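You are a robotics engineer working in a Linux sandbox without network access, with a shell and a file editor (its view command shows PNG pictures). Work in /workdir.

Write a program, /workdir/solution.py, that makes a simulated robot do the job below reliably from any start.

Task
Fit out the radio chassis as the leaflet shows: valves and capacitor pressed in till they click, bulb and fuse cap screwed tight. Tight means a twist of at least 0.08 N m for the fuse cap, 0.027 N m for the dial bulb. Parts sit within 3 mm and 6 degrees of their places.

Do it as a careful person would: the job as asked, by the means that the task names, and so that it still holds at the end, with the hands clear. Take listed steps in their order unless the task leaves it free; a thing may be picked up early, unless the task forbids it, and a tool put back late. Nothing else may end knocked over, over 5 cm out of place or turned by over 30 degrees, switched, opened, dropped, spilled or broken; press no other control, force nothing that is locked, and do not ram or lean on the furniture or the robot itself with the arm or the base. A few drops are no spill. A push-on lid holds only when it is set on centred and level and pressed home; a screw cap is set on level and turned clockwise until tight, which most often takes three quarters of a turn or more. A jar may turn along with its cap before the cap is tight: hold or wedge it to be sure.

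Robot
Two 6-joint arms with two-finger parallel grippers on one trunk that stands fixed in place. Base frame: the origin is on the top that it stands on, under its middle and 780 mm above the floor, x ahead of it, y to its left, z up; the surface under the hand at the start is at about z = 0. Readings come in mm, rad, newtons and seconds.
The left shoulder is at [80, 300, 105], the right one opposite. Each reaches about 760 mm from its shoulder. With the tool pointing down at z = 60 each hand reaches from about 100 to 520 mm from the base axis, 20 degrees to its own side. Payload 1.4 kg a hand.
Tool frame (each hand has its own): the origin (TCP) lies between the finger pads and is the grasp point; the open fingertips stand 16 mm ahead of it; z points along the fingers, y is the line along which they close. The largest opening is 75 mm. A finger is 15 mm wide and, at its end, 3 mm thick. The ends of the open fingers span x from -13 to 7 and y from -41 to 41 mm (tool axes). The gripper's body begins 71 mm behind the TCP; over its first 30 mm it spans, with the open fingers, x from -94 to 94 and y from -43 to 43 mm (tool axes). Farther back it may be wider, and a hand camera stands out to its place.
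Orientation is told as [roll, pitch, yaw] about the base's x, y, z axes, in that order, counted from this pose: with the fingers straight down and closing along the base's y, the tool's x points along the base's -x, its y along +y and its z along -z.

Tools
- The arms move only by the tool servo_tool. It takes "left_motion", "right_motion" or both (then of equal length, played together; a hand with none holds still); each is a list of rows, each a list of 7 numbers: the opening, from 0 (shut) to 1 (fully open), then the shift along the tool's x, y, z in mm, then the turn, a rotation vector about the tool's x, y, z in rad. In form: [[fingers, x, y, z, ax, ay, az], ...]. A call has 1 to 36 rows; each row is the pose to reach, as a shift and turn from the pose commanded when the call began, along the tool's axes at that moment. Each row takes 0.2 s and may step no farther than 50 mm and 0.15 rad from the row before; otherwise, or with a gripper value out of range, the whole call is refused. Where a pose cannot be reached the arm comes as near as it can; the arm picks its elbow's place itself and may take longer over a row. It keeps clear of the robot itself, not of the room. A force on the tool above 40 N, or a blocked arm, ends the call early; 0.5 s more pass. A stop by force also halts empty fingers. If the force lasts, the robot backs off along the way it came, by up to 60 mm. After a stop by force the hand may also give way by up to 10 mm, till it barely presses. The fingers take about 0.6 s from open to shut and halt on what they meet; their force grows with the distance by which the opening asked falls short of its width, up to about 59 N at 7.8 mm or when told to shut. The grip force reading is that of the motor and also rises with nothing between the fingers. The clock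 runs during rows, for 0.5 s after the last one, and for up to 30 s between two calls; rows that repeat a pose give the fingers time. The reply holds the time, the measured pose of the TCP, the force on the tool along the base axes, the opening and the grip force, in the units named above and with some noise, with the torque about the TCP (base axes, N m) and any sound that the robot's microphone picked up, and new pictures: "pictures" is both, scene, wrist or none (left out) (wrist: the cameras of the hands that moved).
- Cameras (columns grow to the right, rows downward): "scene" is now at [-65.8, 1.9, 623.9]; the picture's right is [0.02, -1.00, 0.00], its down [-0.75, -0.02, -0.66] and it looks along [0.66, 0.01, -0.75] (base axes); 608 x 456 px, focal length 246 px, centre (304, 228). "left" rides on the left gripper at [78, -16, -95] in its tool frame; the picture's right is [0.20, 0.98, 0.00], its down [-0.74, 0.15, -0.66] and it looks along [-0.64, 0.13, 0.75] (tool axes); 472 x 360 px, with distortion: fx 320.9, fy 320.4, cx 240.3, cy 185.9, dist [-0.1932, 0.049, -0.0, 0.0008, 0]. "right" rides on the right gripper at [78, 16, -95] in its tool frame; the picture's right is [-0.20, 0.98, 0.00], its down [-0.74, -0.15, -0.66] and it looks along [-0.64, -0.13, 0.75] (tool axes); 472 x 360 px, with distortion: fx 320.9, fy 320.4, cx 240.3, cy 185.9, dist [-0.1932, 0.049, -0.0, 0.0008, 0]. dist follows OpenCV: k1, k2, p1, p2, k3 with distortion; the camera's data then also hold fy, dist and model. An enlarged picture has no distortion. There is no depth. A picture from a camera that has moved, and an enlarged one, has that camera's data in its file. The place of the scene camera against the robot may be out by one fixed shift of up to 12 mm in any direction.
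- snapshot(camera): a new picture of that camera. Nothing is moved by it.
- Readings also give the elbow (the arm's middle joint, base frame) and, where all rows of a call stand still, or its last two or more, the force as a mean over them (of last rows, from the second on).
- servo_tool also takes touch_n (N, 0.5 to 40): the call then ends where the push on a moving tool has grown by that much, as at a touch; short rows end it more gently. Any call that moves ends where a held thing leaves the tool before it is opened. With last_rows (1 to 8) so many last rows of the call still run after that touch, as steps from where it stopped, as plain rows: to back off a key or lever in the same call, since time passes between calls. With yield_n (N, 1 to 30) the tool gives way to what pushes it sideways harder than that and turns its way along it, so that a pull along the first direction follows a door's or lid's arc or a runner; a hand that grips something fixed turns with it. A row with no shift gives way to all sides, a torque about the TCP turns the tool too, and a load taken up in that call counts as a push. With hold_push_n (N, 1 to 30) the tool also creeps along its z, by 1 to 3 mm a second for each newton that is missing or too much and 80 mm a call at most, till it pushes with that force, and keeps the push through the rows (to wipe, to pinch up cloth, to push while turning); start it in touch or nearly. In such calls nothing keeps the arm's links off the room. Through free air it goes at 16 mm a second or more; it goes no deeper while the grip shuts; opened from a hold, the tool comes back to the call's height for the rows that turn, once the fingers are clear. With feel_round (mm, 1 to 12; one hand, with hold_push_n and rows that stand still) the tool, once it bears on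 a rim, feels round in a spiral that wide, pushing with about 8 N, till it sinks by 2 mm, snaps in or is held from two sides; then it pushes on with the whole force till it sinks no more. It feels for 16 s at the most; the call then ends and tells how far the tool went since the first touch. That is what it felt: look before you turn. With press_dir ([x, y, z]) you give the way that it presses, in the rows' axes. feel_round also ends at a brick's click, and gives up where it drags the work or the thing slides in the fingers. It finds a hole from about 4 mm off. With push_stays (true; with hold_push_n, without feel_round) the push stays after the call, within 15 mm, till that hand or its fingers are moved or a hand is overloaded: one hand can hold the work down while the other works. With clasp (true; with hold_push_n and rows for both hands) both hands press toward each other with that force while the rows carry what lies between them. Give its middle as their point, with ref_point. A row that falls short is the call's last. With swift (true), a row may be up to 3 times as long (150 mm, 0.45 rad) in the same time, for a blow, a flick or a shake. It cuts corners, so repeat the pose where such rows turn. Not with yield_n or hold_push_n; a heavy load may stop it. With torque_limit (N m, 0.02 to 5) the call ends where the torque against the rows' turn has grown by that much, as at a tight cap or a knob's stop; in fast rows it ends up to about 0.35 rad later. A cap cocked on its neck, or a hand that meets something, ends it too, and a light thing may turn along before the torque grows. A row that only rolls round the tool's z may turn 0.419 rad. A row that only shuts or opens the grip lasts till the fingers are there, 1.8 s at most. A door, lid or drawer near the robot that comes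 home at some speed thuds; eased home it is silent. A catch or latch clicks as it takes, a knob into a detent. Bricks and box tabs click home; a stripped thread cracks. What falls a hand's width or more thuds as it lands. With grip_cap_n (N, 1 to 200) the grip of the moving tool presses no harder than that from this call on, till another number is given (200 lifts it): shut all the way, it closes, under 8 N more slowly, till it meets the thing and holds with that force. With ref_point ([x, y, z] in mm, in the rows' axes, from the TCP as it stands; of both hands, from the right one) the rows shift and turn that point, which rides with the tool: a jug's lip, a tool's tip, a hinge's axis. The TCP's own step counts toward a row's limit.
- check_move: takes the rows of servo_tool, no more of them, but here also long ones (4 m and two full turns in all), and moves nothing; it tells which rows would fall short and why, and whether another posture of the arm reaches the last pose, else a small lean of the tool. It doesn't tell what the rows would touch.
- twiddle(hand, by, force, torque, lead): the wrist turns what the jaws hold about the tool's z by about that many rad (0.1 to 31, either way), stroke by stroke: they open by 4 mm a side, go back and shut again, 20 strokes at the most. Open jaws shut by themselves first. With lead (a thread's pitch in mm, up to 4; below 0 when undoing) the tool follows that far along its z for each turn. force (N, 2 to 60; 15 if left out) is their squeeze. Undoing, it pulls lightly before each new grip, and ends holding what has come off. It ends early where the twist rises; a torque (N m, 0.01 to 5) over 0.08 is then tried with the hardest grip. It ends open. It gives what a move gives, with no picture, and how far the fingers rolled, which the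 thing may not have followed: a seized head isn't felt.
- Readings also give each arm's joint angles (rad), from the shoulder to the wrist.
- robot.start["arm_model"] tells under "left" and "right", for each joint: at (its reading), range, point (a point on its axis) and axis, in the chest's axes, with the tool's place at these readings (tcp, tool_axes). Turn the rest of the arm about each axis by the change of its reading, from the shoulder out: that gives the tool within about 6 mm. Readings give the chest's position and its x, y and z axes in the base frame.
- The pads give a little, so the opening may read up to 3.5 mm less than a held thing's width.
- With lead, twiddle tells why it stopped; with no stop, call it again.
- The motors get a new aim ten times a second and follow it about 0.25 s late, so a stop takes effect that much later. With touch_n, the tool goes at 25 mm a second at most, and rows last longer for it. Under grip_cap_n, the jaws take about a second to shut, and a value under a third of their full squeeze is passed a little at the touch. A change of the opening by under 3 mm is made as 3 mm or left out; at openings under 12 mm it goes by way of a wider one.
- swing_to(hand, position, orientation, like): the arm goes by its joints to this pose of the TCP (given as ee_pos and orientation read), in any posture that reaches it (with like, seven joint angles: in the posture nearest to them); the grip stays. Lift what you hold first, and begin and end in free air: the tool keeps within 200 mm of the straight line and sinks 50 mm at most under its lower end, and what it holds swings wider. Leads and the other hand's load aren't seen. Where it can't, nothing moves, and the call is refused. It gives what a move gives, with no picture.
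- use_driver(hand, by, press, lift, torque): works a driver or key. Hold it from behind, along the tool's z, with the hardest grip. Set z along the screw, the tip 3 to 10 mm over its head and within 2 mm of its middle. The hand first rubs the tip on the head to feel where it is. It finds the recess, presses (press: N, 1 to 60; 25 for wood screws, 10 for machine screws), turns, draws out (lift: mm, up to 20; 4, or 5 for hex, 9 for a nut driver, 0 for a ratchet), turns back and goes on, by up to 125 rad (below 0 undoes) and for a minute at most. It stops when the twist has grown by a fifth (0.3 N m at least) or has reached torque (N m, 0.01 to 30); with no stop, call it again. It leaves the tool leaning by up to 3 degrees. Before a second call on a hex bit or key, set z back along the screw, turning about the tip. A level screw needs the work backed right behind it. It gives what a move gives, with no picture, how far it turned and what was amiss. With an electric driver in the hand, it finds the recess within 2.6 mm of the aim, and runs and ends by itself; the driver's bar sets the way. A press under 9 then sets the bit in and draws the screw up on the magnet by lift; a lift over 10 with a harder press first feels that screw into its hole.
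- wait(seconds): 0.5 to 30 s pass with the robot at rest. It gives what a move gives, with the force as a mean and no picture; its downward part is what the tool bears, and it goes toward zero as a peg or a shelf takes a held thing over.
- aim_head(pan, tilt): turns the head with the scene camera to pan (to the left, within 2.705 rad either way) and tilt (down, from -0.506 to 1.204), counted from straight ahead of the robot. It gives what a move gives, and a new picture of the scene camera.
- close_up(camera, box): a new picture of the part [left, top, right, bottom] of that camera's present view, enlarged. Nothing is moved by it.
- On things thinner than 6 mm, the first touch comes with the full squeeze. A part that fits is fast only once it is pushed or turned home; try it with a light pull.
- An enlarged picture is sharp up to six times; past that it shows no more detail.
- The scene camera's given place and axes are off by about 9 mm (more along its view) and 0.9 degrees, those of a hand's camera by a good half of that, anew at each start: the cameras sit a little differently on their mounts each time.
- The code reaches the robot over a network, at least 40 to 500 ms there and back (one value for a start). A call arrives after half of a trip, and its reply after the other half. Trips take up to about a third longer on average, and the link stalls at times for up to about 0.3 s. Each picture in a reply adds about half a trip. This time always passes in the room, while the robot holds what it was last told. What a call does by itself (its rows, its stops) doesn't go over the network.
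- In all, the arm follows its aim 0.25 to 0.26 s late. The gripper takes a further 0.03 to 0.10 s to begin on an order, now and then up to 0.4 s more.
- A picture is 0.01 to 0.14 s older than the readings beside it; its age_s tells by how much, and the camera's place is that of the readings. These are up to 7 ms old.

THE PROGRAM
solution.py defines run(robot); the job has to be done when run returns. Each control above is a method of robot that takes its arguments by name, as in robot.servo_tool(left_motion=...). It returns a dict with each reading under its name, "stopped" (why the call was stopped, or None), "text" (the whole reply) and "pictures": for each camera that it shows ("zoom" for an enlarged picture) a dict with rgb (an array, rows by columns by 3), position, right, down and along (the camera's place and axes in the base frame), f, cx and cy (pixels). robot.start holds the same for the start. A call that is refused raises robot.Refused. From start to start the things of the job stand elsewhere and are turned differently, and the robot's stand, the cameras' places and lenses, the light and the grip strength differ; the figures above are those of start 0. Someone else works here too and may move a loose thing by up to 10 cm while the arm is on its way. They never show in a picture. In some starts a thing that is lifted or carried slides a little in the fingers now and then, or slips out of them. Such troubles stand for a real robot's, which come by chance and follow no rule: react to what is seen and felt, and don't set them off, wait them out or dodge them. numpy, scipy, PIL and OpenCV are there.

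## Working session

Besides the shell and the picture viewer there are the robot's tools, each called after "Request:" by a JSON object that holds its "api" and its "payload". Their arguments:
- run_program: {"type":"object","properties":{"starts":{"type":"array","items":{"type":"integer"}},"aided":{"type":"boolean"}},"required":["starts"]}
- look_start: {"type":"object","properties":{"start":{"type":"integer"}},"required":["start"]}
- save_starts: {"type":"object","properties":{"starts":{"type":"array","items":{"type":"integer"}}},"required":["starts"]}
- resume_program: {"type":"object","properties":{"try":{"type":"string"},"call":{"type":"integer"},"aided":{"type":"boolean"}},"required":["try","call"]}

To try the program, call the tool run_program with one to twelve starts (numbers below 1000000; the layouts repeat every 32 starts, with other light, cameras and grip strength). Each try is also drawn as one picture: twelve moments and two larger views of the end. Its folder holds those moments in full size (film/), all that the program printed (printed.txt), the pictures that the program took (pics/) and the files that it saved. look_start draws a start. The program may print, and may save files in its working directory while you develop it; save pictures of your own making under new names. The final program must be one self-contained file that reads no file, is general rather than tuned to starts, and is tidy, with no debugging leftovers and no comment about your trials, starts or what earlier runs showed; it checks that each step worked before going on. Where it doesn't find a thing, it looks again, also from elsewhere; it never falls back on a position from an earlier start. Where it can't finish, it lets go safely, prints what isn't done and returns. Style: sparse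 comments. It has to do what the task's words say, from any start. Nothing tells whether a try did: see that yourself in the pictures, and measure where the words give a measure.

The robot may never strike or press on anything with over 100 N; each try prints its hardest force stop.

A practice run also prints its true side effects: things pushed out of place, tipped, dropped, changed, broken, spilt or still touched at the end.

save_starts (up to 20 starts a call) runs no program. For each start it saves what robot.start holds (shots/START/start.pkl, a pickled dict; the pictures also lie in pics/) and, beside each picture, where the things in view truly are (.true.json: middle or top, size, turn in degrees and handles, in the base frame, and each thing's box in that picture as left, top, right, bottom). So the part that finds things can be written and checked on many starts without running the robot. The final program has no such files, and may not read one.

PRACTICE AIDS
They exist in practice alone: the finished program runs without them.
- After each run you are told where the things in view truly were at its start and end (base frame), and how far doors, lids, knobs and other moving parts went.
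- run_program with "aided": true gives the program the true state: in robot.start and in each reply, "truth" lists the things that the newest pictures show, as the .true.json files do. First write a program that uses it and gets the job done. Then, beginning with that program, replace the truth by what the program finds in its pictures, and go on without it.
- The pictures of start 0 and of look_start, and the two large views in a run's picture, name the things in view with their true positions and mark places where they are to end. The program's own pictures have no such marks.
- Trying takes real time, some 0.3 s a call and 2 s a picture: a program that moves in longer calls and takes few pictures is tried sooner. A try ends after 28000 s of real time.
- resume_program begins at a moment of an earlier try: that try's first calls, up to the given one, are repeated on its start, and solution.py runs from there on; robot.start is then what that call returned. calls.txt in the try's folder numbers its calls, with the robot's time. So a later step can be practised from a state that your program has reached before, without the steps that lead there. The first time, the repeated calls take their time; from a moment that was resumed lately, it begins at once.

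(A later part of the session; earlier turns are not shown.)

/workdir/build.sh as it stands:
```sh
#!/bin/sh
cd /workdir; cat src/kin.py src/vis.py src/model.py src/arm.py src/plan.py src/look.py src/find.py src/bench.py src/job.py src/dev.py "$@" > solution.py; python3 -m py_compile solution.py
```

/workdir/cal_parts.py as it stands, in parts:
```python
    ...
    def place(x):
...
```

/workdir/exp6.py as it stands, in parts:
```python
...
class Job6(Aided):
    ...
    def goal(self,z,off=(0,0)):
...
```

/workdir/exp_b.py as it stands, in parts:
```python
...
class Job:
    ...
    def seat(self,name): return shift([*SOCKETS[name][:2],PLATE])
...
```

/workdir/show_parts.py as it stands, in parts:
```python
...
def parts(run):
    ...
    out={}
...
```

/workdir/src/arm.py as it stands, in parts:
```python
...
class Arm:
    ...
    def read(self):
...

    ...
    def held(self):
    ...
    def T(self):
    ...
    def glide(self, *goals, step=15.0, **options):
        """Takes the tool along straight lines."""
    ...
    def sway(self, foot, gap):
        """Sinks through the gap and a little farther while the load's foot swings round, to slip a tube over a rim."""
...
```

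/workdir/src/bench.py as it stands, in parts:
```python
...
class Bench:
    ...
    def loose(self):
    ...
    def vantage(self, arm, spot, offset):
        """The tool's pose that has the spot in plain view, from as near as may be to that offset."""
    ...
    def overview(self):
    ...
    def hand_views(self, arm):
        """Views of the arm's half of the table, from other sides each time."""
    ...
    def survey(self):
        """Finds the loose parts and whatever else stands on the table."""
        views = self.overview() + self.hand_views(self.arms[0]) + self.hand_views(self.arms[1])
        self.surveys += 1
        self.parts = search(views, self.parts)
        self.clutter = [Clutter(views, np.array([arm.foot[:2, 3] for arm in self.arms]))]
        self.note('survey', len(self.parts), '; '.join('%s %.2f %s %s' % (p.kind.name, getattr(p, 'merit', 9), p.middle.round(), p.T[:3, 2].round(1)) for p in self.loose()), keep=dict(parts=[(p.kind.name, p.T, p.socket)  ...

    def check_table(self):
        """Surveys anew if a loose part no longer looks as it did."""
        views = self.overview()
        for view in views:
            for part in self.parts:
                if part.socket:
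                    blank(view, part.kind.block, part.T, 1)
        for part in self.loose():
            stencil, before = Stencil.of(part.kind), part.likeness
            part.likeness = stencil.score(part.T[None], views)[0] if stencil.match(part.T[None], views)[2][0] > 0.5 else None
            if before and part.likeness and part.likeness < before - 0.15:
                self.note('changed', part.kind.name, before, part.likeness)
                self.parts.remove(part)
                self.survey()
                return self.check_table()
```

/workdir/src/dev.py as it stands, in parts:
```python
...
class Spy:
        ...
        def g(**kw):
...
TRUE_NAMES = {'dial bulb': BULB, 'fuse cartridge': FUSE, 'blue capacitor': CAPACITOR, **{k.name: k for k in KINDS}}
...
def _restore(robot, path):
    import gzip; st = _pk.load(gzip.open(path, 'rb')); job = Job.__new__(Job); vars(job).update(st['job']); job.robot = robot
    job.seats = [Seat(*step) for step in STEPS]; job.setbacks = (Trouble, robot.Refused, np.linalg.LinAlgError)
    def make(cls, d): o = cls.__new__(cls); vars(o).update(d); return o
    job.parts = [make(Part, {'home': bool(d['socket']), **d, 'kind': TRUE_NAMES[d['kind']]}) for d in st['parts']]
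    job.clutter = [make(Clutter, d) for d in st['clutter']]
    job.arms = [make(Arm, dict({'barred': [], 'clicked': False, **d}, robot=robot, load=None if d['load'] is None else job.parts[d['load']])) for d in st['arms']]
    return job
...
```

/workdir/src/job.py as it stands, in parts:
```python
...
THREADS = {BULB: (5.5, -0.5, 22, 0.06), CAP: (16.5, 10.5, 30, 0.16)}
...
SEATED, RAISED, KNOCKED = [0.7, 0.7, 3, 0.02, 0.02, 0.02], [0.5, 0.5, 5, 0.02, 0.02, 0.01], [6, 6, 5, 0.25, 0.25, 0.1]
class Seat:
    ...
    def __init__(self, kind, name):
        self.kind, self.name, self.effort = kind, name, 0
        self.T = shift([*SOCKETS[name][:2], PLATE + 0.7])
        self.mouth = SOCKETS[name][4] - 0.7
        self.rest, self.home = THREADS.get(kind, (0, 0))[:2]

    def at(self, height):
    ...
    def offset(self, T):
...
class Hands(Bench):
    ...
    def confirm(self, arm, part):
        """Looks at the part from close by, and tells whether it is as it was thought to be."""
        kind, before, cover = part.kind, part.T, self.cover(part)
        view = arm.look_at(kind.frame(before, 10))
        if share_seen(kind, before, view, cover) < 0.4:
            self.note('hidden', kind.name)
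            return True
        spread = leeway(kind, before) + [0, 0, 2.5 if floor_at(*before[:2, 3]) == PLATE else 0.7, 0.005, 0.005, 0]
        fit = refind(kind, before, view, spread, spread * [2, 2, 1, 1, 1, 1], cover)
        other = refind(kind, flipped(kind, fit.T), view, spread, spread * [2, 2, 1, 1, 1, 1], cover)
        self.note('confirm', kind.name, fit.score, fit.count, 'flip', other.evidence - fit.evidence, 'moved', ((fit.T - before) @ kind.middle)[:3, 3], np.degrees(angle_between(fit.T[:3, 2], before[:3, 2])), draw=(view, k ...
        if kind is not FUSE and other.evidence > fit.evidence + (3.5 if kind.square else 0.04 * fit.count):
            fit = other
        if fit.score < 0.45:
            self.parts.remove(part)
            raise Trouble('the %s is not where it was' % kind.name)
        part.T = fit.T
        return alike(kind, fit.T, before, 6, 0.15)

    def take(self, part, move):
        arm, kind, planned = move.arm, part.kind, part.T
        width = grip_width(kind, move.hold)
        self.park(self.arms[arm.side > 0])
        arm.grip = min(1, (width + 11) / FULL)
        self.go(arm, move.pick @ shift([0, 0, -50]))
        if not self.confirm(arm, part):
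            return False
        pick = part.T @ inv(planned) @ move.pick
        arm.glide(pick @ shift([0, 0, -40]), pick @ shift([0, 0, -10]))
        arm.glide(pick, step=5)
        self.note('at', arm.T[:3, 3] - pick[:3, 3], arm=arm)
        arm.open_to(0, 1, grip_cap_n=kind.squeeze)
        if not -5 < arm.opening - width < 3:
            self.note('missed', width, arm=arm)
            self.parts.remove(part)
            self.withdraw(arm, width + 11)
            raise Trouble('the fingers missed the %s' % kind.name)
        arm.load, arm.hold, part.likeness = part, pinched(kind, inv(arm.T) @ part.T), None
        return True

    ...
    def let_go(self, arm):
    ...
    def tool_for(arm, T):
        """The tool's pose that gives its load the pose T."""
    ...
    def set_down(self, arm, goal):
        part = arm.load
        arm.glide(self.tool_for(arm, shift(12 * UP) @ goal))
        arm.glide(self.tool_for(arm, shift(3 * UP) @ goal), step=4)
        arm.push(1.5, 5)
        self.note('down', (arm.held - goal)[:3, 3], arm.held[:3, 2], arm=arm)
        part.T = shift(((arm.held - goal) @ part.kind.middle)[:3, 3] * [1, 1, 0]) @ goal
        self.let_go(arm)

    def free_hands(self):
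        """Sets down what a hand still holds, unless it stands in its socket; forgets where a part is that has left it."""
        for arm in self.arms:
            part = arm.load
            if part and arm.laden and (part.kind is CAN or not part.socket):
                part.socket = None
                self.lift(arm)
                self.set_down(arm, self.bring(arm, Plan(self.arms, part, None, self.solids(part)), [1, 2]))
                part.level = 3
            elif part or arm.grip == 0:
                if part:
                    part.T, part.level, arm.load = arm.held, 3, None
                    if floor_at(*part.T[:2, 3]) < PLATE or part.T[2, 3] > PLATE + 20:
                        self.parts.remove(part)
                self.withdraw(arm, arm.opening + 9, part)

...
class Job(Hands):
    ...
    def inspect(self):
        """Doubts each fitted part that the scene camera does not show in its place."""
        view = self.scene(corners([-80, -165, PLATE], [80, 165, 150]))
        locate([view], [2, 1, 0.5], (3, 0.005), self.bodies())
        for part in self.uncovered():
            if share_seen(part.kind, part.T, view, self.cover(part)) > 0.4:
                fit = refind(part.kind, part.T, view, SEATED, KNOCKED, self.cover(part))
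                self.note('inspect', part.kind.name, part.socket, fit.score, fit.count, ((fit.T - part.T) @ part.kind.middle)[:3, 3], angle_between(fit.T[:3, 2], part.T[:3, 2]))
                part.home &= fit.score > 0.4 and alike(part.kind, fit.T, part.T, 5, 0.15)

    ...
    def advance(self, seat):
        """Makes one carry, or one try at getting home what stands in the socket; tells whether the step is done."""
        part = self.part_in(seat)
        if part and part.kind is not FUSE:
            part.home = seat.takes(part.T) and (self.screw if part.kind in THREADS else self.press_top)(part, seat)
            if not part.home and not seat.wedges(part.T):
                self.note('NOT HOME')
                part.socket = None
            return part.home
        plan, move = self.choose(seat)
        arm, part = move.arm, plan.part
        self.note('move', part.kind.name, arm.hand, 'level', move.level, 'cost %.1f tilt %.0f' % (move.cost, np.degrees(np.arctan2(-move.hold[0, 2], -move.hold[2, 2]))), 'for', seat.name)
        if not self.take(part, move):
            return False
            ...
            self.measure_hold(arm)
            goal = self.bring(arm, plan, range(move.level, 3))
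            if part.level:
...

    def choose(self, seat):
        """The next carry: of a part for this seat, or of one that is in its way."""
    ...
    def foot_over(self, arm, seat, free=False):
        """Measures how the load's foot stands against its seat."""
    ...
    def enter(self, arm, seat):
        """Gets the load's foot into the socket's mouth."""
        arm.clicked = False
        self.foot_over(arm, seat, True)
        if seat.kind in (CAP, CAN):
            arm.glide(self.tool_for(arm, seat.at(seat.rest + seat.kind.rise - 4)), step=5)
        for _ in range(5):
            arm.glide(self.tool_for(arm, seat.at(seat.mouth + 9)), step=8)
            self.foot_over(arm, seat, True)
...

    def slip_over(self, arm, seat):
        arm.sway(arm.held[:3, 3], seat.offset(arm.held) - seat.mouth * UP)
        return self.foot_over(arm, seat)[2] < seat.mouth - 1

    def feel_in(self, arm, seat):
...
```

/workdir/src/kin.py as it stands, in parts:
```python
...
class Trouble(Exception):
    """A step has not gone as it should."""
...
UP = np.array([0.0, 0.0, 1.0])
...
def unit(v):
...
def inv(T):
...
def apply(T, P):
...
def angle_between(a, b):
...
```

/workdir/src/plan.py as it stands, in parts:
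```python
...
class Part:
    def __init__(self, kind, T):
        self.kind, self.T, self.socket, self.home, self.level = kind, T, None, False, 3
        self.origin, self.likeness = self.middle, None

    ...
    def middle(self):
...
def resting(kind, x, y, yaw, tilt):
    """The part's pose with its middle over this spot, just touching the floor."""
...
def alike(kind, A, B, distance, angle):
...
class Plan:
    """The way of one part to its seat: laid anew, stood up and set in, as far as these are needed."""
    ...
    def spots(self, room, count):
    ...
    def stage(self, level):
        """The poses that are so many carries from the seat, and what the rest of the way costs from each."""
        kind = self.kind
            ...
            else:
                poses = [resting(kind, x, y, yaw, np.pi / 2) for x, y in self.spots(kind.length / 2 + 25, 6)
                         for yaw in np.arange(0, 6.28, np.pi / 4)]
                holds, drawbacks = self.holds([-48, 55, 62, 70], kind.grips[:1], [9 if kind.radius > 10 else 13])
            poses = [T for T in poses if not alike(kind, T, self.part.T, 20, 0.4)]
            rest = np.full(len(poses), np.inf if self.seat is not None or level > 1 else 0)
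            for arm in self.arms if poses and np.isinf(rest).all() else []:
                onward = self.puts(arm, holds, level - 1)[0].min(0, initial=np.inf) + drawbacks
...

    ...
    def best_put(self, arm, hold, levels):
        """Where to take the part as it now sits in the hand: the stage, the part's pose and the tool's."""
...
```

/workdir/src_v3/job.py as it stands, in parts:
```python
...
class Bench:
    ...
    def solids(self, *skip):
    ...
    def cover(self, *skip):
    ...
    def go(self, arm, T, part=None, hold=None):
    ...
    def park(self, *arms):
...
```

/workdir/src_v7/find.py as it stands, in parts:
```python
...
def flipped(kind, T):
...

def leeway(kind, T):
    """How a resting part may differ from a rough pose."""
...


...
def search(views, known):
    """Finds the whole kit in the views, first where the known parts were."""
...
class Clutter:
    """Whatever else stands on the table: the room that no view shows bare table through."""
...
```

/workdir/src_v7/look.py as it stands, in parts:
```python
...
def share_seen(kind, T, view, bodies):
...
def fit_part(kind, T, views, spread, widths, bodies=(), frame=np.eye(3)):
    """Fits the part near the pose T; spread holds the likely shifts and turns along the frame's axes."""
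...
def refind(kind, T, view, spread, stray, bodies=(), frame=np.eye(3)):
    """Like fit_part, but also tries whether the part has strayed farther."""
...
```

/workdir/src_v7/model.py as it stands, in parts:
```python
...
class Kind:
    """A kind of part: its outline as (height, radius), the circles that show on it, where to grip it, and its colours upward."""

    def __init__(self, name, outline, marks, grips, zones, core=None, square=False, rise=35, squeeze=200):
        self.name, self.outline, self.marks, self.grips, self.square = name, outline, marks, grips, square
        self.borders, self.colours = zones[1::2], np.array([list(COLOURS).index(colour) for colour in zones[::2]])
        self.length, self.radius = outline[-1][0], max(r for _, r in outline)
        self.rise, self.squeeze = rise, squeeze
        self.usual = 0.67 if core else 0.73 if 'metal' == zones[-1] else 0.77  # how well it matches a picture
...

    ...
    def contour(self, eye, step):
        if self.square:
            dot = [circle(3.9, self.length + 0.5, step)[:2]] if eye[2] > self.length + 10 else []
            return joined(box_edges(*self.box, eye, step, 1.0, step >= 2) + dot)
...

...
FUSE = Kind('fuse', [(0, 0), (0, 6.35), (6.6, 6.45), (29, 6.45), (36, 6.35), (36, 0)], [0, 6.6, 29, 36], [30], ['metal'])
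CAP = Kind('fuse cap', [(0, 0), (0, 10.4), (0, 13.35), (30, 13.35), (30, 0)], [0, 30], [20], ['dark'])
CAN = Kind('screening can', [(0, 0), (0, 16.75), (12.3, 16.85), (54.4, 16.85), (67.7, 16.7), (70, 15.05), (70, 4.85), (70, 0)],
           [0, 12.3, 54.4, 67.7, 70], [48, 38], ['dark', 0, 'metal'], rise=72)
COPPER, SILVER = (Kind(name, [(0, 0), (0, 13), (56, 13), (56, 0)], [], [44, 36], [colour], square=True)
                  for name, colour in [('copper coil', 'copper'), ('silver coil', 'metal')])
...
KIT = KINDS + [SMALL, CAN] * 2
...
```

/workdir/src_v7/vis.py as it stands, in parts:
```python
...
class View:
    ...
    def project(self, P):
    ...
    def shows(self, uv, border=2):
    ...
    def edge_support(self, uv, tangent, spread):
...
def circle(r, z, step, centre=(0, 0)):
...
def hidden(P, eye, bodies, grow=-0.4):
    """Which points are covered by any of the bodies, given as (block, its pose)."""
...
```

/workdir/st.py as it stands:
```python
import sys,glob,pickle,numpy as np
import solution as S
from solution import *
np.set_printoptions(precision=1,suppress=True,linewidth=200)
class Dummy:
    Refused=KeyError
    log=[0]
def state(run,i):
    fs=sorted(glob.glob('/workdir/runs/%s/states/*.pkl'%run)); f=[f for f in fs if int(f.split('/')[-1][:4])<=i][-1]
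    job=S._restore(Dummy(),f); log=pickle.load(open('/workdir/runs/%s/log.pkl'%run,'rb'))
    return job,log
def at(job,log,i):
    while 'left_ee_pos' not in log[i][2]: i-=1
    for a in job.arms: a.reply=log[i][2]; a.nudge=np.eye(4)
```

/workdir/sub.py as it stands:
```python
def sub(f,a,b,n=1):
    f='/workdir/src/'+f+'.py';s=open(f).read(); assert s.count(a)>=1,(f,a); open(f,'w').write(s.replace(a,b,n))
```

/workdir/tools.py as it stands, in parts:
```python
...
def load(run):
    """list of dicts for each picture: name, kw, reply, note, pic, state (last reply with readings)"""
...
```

```bash
cd /workdir && cp -r src src_v8 && cat > e4.py <<'E'
from sub import sub
sub('model','''    """A kind of part: its outline as (height, radius), the circles that show on it, where to grip it, and its colours upward."""

    def __init__(self, name, outline, marks, grips, zones, core=None, square=False, rise=35, squeeze=200):''',
'''    """A kind of part: its outline as (height, radius), the circles that show on it, where to grip it, and its colours upward.

    Where both ends have the same shape, spot is the height and radius of the dark spot that one of them has."""

    def __init__(self, name, outline, marks, grips, zones, core=None, spot=None, square=False, rise=35, squeeze=200):''')
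sub('model','self.rise, self.squeeze = rise, squeeze','self.spot, self.rise, self.squeeze = spot, rise, squeeze')
sub('model','dot = [circle(3.9, self.length + 0.5, step)[:2]] if','dot = [circle(*self.spot[::-1], step)[:2]] if')
sub('model',"[0, 30], [20], ['dark'])","[0, 30], [20], ['dark'], spot=(0, 10.4))")
sub('model',"[colour], square=True)","[colour], spot=(56.5, 3.9), square=True)")
sub('plan','self.origin, self.likeness = self.middle, None','self.origin, self.likeness, self.ends_known = self.middle, None, not kind.spot')
sub('find','''def leeway(kind, T):''','''def right_way(kind, T, view, bodies):
    """The pose, turned over if the spot is not at the end where it belongs; None if neither end is in plain view."""
    (height, radius), eye = kind.spot, view.T[:3, 3]
    P, tangent, _ = circle(radius, height, 1)
    for way in (T, flipped(kind, T)):
        facing = unit(apply(inv(way), eye) - height * UP)[2] * (1 if height else -1)
        uv, ahead = (view.project(apply(way, points)) for points in (P, P + 0.1 * tangent))
        if facing > 0.35 and view.shows(uv).all() and not hidden(apply(way, P), eye, view.covers + bodies, 0.5).any():
            return way if view.edge_support(uv, ahead - uv, 3).mean() > 0.75 else flipped(kind, way)
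    return None


def leeway(kind, T):''')
s=open('src/job.py').read()
a=s.index("        other = refind(kind, flipped(kind, fit.T)"); b=s.index("    def take(self")
s=s[:a]+'''        if not kind.spot and kind is not FUSE:
            other = refind(kind, flipped(kind, fit.T), view, spread, spread * [2, 2, 1, 1, 1, 1], cover)
            self.note('flip', other.evidence - fit.evidence)
            fit = other if other.evidence > fit.evidence + 0.04 * fit.count else fit
        self.note('confirm', kind.name, fit.score, fit.count, 'moved', ((fit.T - before) @ kind.middle)[:3, 3], np.degrees(angle_between(fit.T[:3, 2], before[:3, 2])), draw=(view, kind, fit.T))
        if fit.score < 0.45:
            self.parts.remove(part)
            raise Trouble('the %s is not where it was' % kind.name)
        part.T = fit.T
        if kind.spot and (T := right_way(kind, fit.T, view, cover)) is not None:
            self.note('ends', 'as thought' if alike(kind, T, fit.T, 6, 0.15) else 'TURNED OVER')
            part.T, part.ends_known = T, True
        return alike(kind, part.T, before, 6, 0.15)

    def tell_ends(self, part):
        """Looks along a lying part, to see which end is which."""
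        for arm in sorted(self.arms, key=lambda arm: -arm.side * part.middle[1]):
            for way in (170, -170):
                tool = None if part.ends_known else self.vantage(arm, part.middle, way * part.T[:3, 2] + 200 * UP)
                if tool is not None:
                    self.park(self.arms[arm.side > 0])
                    self.go(arm, tool)
                    self.confirm(arm, part)
        part.ends_known = True

'''+s[b:]
open('src/job.py','w').write(s)
sub('job','''        plan, move = self.choose(seat)
''','''        for part in self.loose():
            if part.kind is seat.kind and not part.ends_known and abs(part.T[2, 2]) < 0.8:
                self.tell_ends(part)
        plan, move = self.choose(seat)
''')
sub('job','range(move.level, 3))','range(move.level, 4))')
sub('job','self.solids(part)), [1, 2]))','self.solids(part)), [1, 2, 3]))')
sub('job','''@ goal
        self.let_go(arm)
''','''@ goal
        self.let_go(arm)
        if 0.1 < abs(goal[2, 2]) < 0.95:
            self.parts.remove(part)
            raise Trouble('the %s had to be set down at a slant' % part.kind.name)
''')
sub('plan','''        """The poses that are so many carries from the seat, and what the rest of the way costs from each."""''',
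'''        """The poses that are so many carries from the seat (3: any to get rid of it), and what the rest costs from each."""''')
sub('plan','''                poses = [resting(kind, x, y, yaw, np.pi / 2) for x, y in self.spots(kind.length / 2 + 25, 6)
                         for yaw in np.arange(0, 6.28, np.pi / 4)]''','''                poses = [resting(kind, x, y, yaw, np.pi / 2 + slant) for x, y in self.spots(kind.length / 2 + 25, 6)
                         for yaw in np.arange(0, 6.28, np.pi / 4) for slant in ([0] if level == 2 else [0, -0.5, 0.5, -1, 1])]''')
sub('plan','''            rest = np.full(len(poses), np.inf if self.seat is not None or level > 1 else 0)
''','''            last = level == 3 or (level == 1 and self.seat is None)
            rest = np.array([8 * abs(T[2, 2]) * (level == 3) if last else np.inf for T in poses])
''')
sub('job','''        """Doubts each fitted part that the scene camera does not show in its place."""''','''        """Doubts each plugged part that the scene camera does not show in its place."""''')
sub('job','''            if share_seen(part.kind, part.T, view, self.cover(part)) > 0.4:
                fit = refind(part.kind, part.T, view, SEATED, KNOCKED, self.cover(part))''','''            if part.kind not in THREADS and share_seen(part.kind, part.T, view, self.cover(part)) > 0.4:
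                fit = fit_part(part.kind, part.T, [view], SEATED, [2, 1.5, 1, 0.5], self.cover(part))''')
sub('job','part.home &= fit.score > 0.4 and alike(part.kind, fit.T, part.T, 5, 0.15)','part.home &= fit.score > 0.45')
sub('bench','''        """Finds the loose parts and whatever else stands on the table."""
        views = self.overview() + self.hand_views(self.arms[0]) + self.hand_views(self.arms[1])
        self.surveys += 1
        self.parts = search(views, self.parts)
        self.clutter = [Clutter(views, np.array([arm.foot[:2, 3] for arm in self.arms]))]
        self.note(''','''        """Finds the loose parts and whatever else stands on the table; looks again while a part is missing."""
        for _ in range(3):
            views = self.overview() + self.hand_views(self.arms[0]) + self.hand_views(self.arms[1])
            self.surveys += 1
            self.parts = search(views, self.parts)
            self.clutter = [Clutter(views, np.array([arm.foot[:2, 3] for arm in self.arms]))]
            if len(self.parts) == len(KIT):
                break
            self.note('INCOMPLETE', len(self.parts))
        self.note(''')
sub('job','self.kind, self.name, self.effort = kind, name, 0','self.kind, self.name, self.effort, self.drift = kind, name, 0, np.zeros(3)')
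sub('job','''        arm.sway(arm.held[:3, 3], seat.offset(arm.held) - seat.mouth * UP)
        return self.foot_over(arm, seat)[2] < seat.mouth - 1
''','''        arm.sway(arm.held[:3, 3], seat.offset(arm.held) - seat.mouth * UP + seat.drift)
        foot = self.foot_over(arm, seat)
        seat.drift = np.clip(seat.drift + foot * [0.6, 0.6, 0], -3, 3)
        return foot[2] < seat.mouth - 1
''')
sub('job','''        arm.clicked = False
        self.foot_over(arm, seat, True)''','''        arm.clicked, seat.drift = False, np.zeros(3)
        self.foot_over(arm, seat, True)''')
sub('job','''        for _ in range(5):
            arm.glide(self.tool_for(arm, seat.at(seat.mouth + 9)), step=8)''','''        for _ in range(6):
            arm.glide(self.tool_for(arm, seat.at(seat.mouth + 9)), step=8)''')
sub('dev',"{'home': bool(d['socket']), **d,","{'home': bool(d['socket']), 'ends_known': not TRUE_NAMES[d['kind']].spot, **d,")
E
./py e4.py && ./build.sh && cat src/kin.py && sed -n 140,219p src/vis.py
```

```text
"""Fits out the radio chassis: finds each part, stands it up if need be, and sets it in its socket."""
import cv2
import numpy as np
from scipy import ndimage
from scipy.spatial import ConvexHull
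from scipy.spatial.transform import Rotation as Rot

cv2.setNumThreads(1)


class Trouble(Exception):
    """A step has not gone as it should."""


class Loosened(Trouble):
    """A part was heard to pop out of its socket."""


# ---------------------------------------------------------------- geometry

UP = np.array([0.0, 0.0, 1.0])
DOWN = np.diag([-1.0, 1.0, -1.0])


def unit(v):
    v = np.asarray(v, float)
    return v / np.maximum(np.linalg.norm(v, axis=-1, keepdims=True), 1e-12)


def rot(v):
    return Rot.from_rotvec(v).as_matrix()


def about(axis, angle):
    """Turns about the x, y or z axis, as 4 x 4 matrices."""
    T = np.zeros(np.shape(angle) + (4, 4)) + np.eye(4)
    i, j = (axis + 1) % 3, (axis + 2) % 3
    T[..., i, i] = T[..., j, j] = np.cos(angle)
    T[..., j, i] = np.sin(angle)
    T[..., i, j] = -np.sin(angle)
    return T


def pose(R, p):
    T = np.eye(4)
    T[:3, :3], T[:3, 3] = R, p
    return T


def shift(p):
    T = np.zeros(np.shape(p)[:-1] + (4, 4)) + np.eye(4)
    T[..., :3, 3] = p
    return T


def inv(T):
    return np.linalg.inv(T)


def apply(T, P):
    P = np.asarray(P, float)
    return P @ np.swapaxes(T[..., :3, :3], -1, -2) + (T[..., None, :3, 3] if T.ndim > 2 and P.ndim > 1 else T[..., :3, 3])


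def shifted(x):
    return pose(rot(x[3:6]), x[:3])


def twist_of(T):
    return np.r_[T[:3, 3], Rot.from_matrix(T[:3, :3]).as_rotvec()]


def between(A, B, share):
    return A @ shifted(share * twist_of(inv(A) @ B))


def angle_between(a, b):
    return np.arccos(np.clip((unit(a) * unit(b)).sum(-1), -1, 1))


def turn_to(a, b):
    """The least turn that takes direction a to b."""
    return pose(rot(unit(np.cross(a, b)) * angle_between(a, b)), [0, 0, 0])


def corners(lo, hi):
    return np.array([[x, y, z] for x in (lo[0], hi[0]) for y in (lo[1], hi[1]) for z in (lo[2], hi[2])], float)


def heading(azimuth, lean, roll=0.0):
    """Tool axes that lean from straight down toward the azimuth, the camera underneath."""
    return rot([0, 0, azimuth]) @ rot([0, -lean, 0]) @ DOWN @ rot([0, 0, roll])


class Block:
    """A convex body, for hiding what lies behind it."""

    def __init__(self, points):
        hull = ConvexHull(points)
        self.points = hull.points[hull.vertices]
        self.planes = np.unique(hull.equations.round(4), axis=0)
        self.centre = (self.points.max(0) + self.points.min(0)) / 2
        self.radius = np.linalg.norm(self.points - self.centre, axis=1).max()

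    def entry(self, P, d, grow):
        """After what share of the way d from each point the body is met; infinite where it is not."""
        P, d = np.broadcast_arrays(P, d)
        t = np.clip(((self.centre - P) * d).sum(1) / (d * d).sum(1), 0, 1)
        near = np.linalg.norm(P + t[:, None] * d - self.centre, axis=1) < self.radius + grow
        share = np.full(len(P), np.inf)
        if near.any():
            out = P[near] @ self.planes[:, :3].T + self.planes[:, 3] - grow
            rate = d[near] @ self.planes[:, :3].T
            t = -out / np.where(np.abs(rate) < 1e-9, 1e-9, rate)
            enter = np.where(rate < 0, t, 0).max(1, initial=0)
            share[near] = np.where(enter < np.where(rate >= 0, t, 1).min(1, initial=1), enter, np.inf)
        return share

    def hides(self, P, eye, grow):
        return np.isfinite(self.entry(P, eye - P, grow))


class Solid:
    """A box, or with two half sizes a cylinder, to keep clear of."""

    def __init__(self, T, half):
        self.back, self.half = inv(T).astype(np.float32), np.array(half, np.float32)

    def distance(self, P):
        x, y, z = self.back[:3, :3] @ P.reshape(-1, 3).T + self.back[:3, 3:]
        sides = [np.sqrt(x * x + y * y)] if len(self.half) == 2 else [np.abs(x), np.abs(y)]
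        d = np.array(sides + [np.abs(z)]) - self.half[:, None]
        return (np.sqrt((np.maximum(d, 0) ** 2).sum(0)) + np.minimum(d.max(0), 0)).reshape(P.shape[:-1])


def box_solid(lo, hi, T=np.eye(4)):
    return Solid(T @ shift((np.array(lo) + hi) / 2), (np.array(hi) - lo) / 2)


def rod_solid(a, b, radius):
    return Solid(shift((a + b) / 2) @ turn_to(UP, b - a + 1e-6), [radius, np.linalg.norm(b - a) / 2])


def clearance(groups, solids, enough):
    """The least gap to any solid, for groups of balls (centres for each alternative, radii)."""
    gap = np.full(len(groups[0][0]), float(enough))
    for P, radii in groups:
        P = P.astype(np.float32)
        middle = P.mean(1)
        size = (np.linalg.norm(P[0] - middle[0], axis=1) + radii).max()
        for solid in solids:
            near = (solid.distance(middle) - size < gap) & (gap > -8)
            if near.any():
                gap[near] = np.minimum(gap[near], (solid.distance(P[near]) - radii).min(1))
    return gap



def joined(lines):
    return np.vstack([P for P, _ in lines]), np.vstack([t for _, t in lines])


def hidden(P, eye, bodies, grow=-0.4):
    """Which points are covered by any of the bodies, given as (block, its pose)."""
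    gone = np.zeros(len(P), bool)
    for block, T in bodies:
        back = inv(T)
        gone |= block.hides(apply(back, P), apply(back, eye), grow)
    return gone


class Fit:
    """Moves model contours onto picture edges, from coarse to fine, under a Gaussian prior.

    sights: (view, contour) pairs, contour(eye, step) giving points and tangents in the body's frame.
    place(x): the body's pose in the camera of each sight. prior(x): whitened residuals.
    """

    def __init__(self, sights, place, prior, x, widths, step=2.0):
        self.x = np.array(x, float)
        for width in widths:
            found = [self.gather(view, contour, T, width, step) for (view, contour), T in zip(sights, place(self.x))]
            for shrink in (1.0, 1.0, 0.7, 0.7):
                self.step(found, place, prior, width * shrink)
        self.found = [self.gather(view, contour, T, widths[-1], step) for (view, contour), T in zip(sights, place(self.x))]
        self.hits = [(power * np.exp(-0.5 * (at / max(1.0, 0.45 * scale)) ** 2)).max(1, initial=0)
                     for _, _, _, _, at, power, scale in self.found]
        self.count = sum(len(h) for h in self.hits)
        self.score = sum(h.sum() for h in self.hits) / max(self.count, 20)

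    @staticmethod
    def gather(view, contour, T, width, step):
        P, tangent = contour(inv(T)[:3, 3], step)
        Pc = apply(T, P)
        uv = view.pixels(Pc)
        d = view.pixels(apply(T, P + 0.1 * tangent)) - uv
        length = np.linalg.norm(d, axis=1)
        ok = view.shows(uv, 3) & (Pc[:, 2] > 20) & (length > 0.025 * view.f / np.maximum(Pc[:, 2], 20))
        if not ok.any():
            return view, P[ok], uv[ok], uv[ok], np.zeros((0, 1)), np.zeros((0, 1)), 1.0
        normal = d[ok, ::-1] * [1, -1] / length[ok, None]
        scale = view.f / np.median(Pc[ok, 2])
        at, power = view.edges_along(uv[ok], normal, max(2.5, 2.5 * width * scale))
        return view, P[ok], uv[ok], normal, at, power, scale

    def step(self, found, place, prior, width):
        def offsets(x):
            return np.concatenate([((view.pixels(apply(T, P)) - uv) * normal).sum(1)
                                   for (view, P, uv, normal, *_), T in zip(found, place(x))] + [prior(x)])

        now = offsets(self.x)
        aim, weight, start = np.zeros(len(now)), np.ones(len(now)), 0
        for _, P, _, _, at, power, scale in found:
            part = slice(start, start + len(P))
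            start += len(P)
            sigma = max(0.8, width * scale)
            w = power * np.exp(-0.5 * ((at - now[part, None]) / sigma) ** 2)
            total = w.sum(1)
            aim[part] = (w * at).sum(1) / (total + 1e-12)
            weight[part] = total / (total + 0.25) / (2 * sigma) ** 2
        J = np.array([(offsets(self.x + 1e-4 * e) - now) / 1e-4 for e in np.eye(len(self.x))]).T
        self.information = (J * weight[:, None]).T @ J + 1e-9 * np.eye(len(self.x))
        self.x = self.x + np.linalg.solve(self.information, J.T @ (weight * (aim - now)))


def whitener(information, slip, wobble):
    return inv(np.linalg.cholesky(inv(information) + np.diag([slip] * 3 + [wobble] * 3) ** 2))


def box_round(Pc, f, centre, size):
    """The box of a camera's picture that holds these points (camera frame), with a border."""
    uv = centre + f * Pc[:, :2] / np.maximum(Pc[:, 2:], 10)
    half = np.maximum(np.ptp(uv, axis=0) * 0.55 + 6, 0.085 * np.array(size))
    half = min((half / size).max(), 0.5) * np.array(size)
    middle = np.clip((uv.max(0) + uv.min(0)) / 2, half, size - half)
    return [float(v) for v in np.r_[middle - half, middle + half]]
```

```bash
cd /workdir && cat > t12.py <<'E'
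from st import *
import time
job,log=state('022_start43',341); at(job,log,347)
arm=job.arms[1]; part=[p for p in job.parts if p.kind is CAP][0]
ex=pickle.load(open('runs/022_start43/extra.pkl','rb')); d=[d for n,t,d in ex if n==347][0]
arm.load=part; arm.hold=inv(d['view']@inv(arm.lens))@d['T']
plan=Plan(job.arms,part,None,job.solids(part)); t=time.time()
for lv in (1,2,3):
    try: l,g,p=plan.best_put(arm,arm.hold,[lv]); print(lv,g[:3,3],g[:3,2],time.time()-t)
    except Trouble as e: print(lv,e,time.time()-t)
for run in sorted(glob.glob('runs/019_*')+glob.glob('runs/022_*')):
    job,log=state(run[5:],100); at(job,log,83)
    for part in job.loose():
        if part.kind.spot and abs(part.T[2,2])<0.8:
            out=[]
            for arm in sorted(job.arms, key=lambda arm: -arm.side * part.middle[1]):
                for way in (170,-170):
                    tool=job.vantage(arm,part.middle,way*part.T[:3,2]+200*UP)
                    if tool is None: out.append(None); continue
                    eye=(tool@arm.lens)[:3,3]; end=part.middle+np.sign(way)*part.T[:3,2]*part.kind.length/2
                    out.append((round(float(unit(eye-end)@part.T[:3,2]*np.sign(way)),2),bool(hidden(end[None]-[0,0,4],eye,job.cover(part),0.5)[0])))
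            print(run[5:],part.kind.name,part.middle,out)
E
./py t12.py
```

```text
1 no place to set the fuse cap down 0.002831697463989258
2 no place to set the fuse cap down 0.4705829620361328
3 [-196.7  -23.7   26.1] [-0.6 -0.6 -0.5] 0.6013731956481934
019_start32 silver coil [-162.8  418.1   15. ] [(0.4, False), (0.33, False), None, None]
019_start41 copper coil [ 166.5 -288.6   12.4] [None, (0.64, False), None, (0.63, False)]
019_start41 fuse cap [ -83.9 -404.8   13.5] [(0.49, False), (0.38, False), (0.61, False), None]
019_start43 copper coil [-164.8 -407.2   13.4] [(0.49, False), (0.16, False), None, None]
019_start43 fuse cap [ -47.5 -406.    11.8] [(0.49, False), (0.31, False), None, None]
019_start44 copper coil [ 169.7 -294.7   12.5] [None, (0.51, False), None, (0.74, False)]
019_start45 copper coil [-170.  -224.6   14. ] [(0.38, False), (0.36, False), (0.49, False), None]
019_start45 silver coil [167.6 317.8  13.3] [None, (0.5, False), None, None]
022_start32 silver coil [-162.8  418.1   14.9] [(0.4, False), (0.33, False), None, None]
022_start43 copper coil [-164.2 -408.2   12.6] [(0.48, False), (0.17, False), None, None]
022_start43 fuse cap [ -46.1 -406.5   10.9] [(0.49, False), (0.32, False), None, None]
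022_start45 copper coil [-170.  -224.7   14.1] [(0.38, False), (0.35, False), (0.49, False), None]
022_start45 silver coil [167.8 317.9  13.2] [None, (0.51, False), None, None]
022_start46 silver coil [161.4 368.   13. ] [None, (0.5, False), None, (0.72, False)]
```

```bash
cd /workdir && for p in "220 180" "260 200" "240 150"; do set -- $p; echo "== $p"; sed -e "s/(170,-170)/($1,-$1)/; s/+200\*UP/+$2*UP/" t12.py > t12b.py; ./py t12b.py | tail -n +4 | sed -e 's/, False//g' | sort -k2 | awk 'NR%1==0' | cut -c1-120; done
```

```text
== 220 180
019_start41 copper coil [ 166.5 -288.6   12.4] [None, (0.65), None, (0.8)]
019_start44 copper coil [ 169.7 -294.7   12.5] [None, (0.65), None, (0.82)]
022_start43 copper coil [-164.2 -408.2   12.6] [(0.59), (0.36), None, None]
019_start43 copper coil [-164.8 -407.2   13.4] [(0.59), (0.35), None, None]
019_start45 copper coil [-170.  -224.6   14. ] [(0.55), (0.37), (0.59), None]
022_start45 copper coil [-170.  -224.7   14.1] [(0.55), (0.37), (0.59), None]
022_start43 fuse cap [ -46.1 -406.5   10.9] [(0.64), None, None, None]
019_start43 fuse cap [ -47.5 -406.    11.8] [(0.64), None, None, None]
019_start41 fuse cap [ -83.9 -404.8   13.5] [(0.64), None, (0.72), None]
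022_start32 silver coil [-162.8  418.1   14.9] [(0.44), (0.52), None, None]
019_start32 silver coil [-162.8  418.1   15. ] [(0.44), (0.51), None, None]
022_start46 silver coil [161.4 368.   13. ] [None, (0.64), None, (0.75)]
019_start45 silver coil [167.6 317.8  13.3] [None, (0.65), None, None]
022_start45 silver coil [167.8 317.9  13.2] [None, (0.65), None, None]
== 260 200
019_start41 copper coil [ 166.5 -288.6   12.4] [None, (0.77), None, (0.68)]
019_start44 copper coil [ 169.7 -294.7   12.5] [None, (0.77), None, (0.69)]
022_start43 copper coil [-164.2 -408.2   12.6] [(0.52), None, None, None]
019_start43 copper coil [-164.8 -407.2   13.4] [(0.53), None, None, None]
019_start45 copper coil [-170.  -224.6   14. ] [None, None, (0.58), None]
022_start45 copper coil [-170.  -224.7   14.1] [None, None, (0.59), None]
022_start43 fuse cap [ -46.1 -406.5   10.9] [(0.68), None, (0.75), None]
019_start43 fuse cap [ -47.5 -406.    11.8] [(0.68), None, (0.76), None]
019_start41 fuse cap [ -83.9 -404.8   13.5] [(0.57), None, (0.68), None]
022_start32 silver coil [-162.8  418.1   14.9] [None, (0.36), None, (0.52)]
019_start32 silver coil [-162.8  418.1   15. ] [None, (0.35), None, (0.52)]
022_start46 silver coil [161.4 368.   13. ] [None, (0.68), None, (0.68)]
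019_start45 silver coil [167.6 317.8  13.3] [None, (0.76), None, None]
022_start45 silver coil [167.8 317.9  13.2] [None, (0.76), None, None]
== 240 150
019_start41 copper coil [ 166.5 -288.6   12.4] [None, (0.81), None, (0.85)]
019_start44 copper coil [ 169.7 -294.7   12.5] [None, (0.74), None, (0.86)]
022_start43 copper coil [-164.2 -408.2   12.6] [None, None, None, None]
019_start43 copper coil [-164.8 -407.2   13.4] [None, None, None, None]
019_start45 copper coil [-170.  -224.6   14. ] [None, None, (0.67), None]
022_start45 copper coil [-170.  -224.7   14.1] [None, None, (0.67), None]
022_start43 fuse cap [ -46.1 -406.5   10.9] [(0.8), None, None, None]
019_start43 fuse cap [ -47.5 -406.    11.8] [(0.8), None, None, None]
019_start41 fuse cap [ -83.9 -404.8   13.5] [None, None, None, None]
022_start32 silver coil [-162.8  418.1   14.9] [None, None, None, None]
019_start32 silver coil [-162.8  418.1   15. ] [None, None, None, None]
022_start46 silver coil [161.4 368.   13. ] [None, (0.81), None, (0.86)]
019_start45 silver coil [167.6 317.8  13.3] [None, (0.81), None, None]
022_start45 silver coil [167.8 317.9  13.2] [None, (0.73), None, None]
```

```bash
cd /workdir && ./py - <<'E' 2>/dev/null || true
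E
cat > e4.py <<'E'
from sub import sub
sub('job','for way in (170, -170):','for way in (220, -220):')
sub('job','way * part.T[:3, 2] + 200 * UP','way * part.T[:3, 2] + 180 * UP')
sub('find','facing > 0.35','facing > 0.33')
E
./py e4.py && ./build.sh
```

```text
(no output)
```

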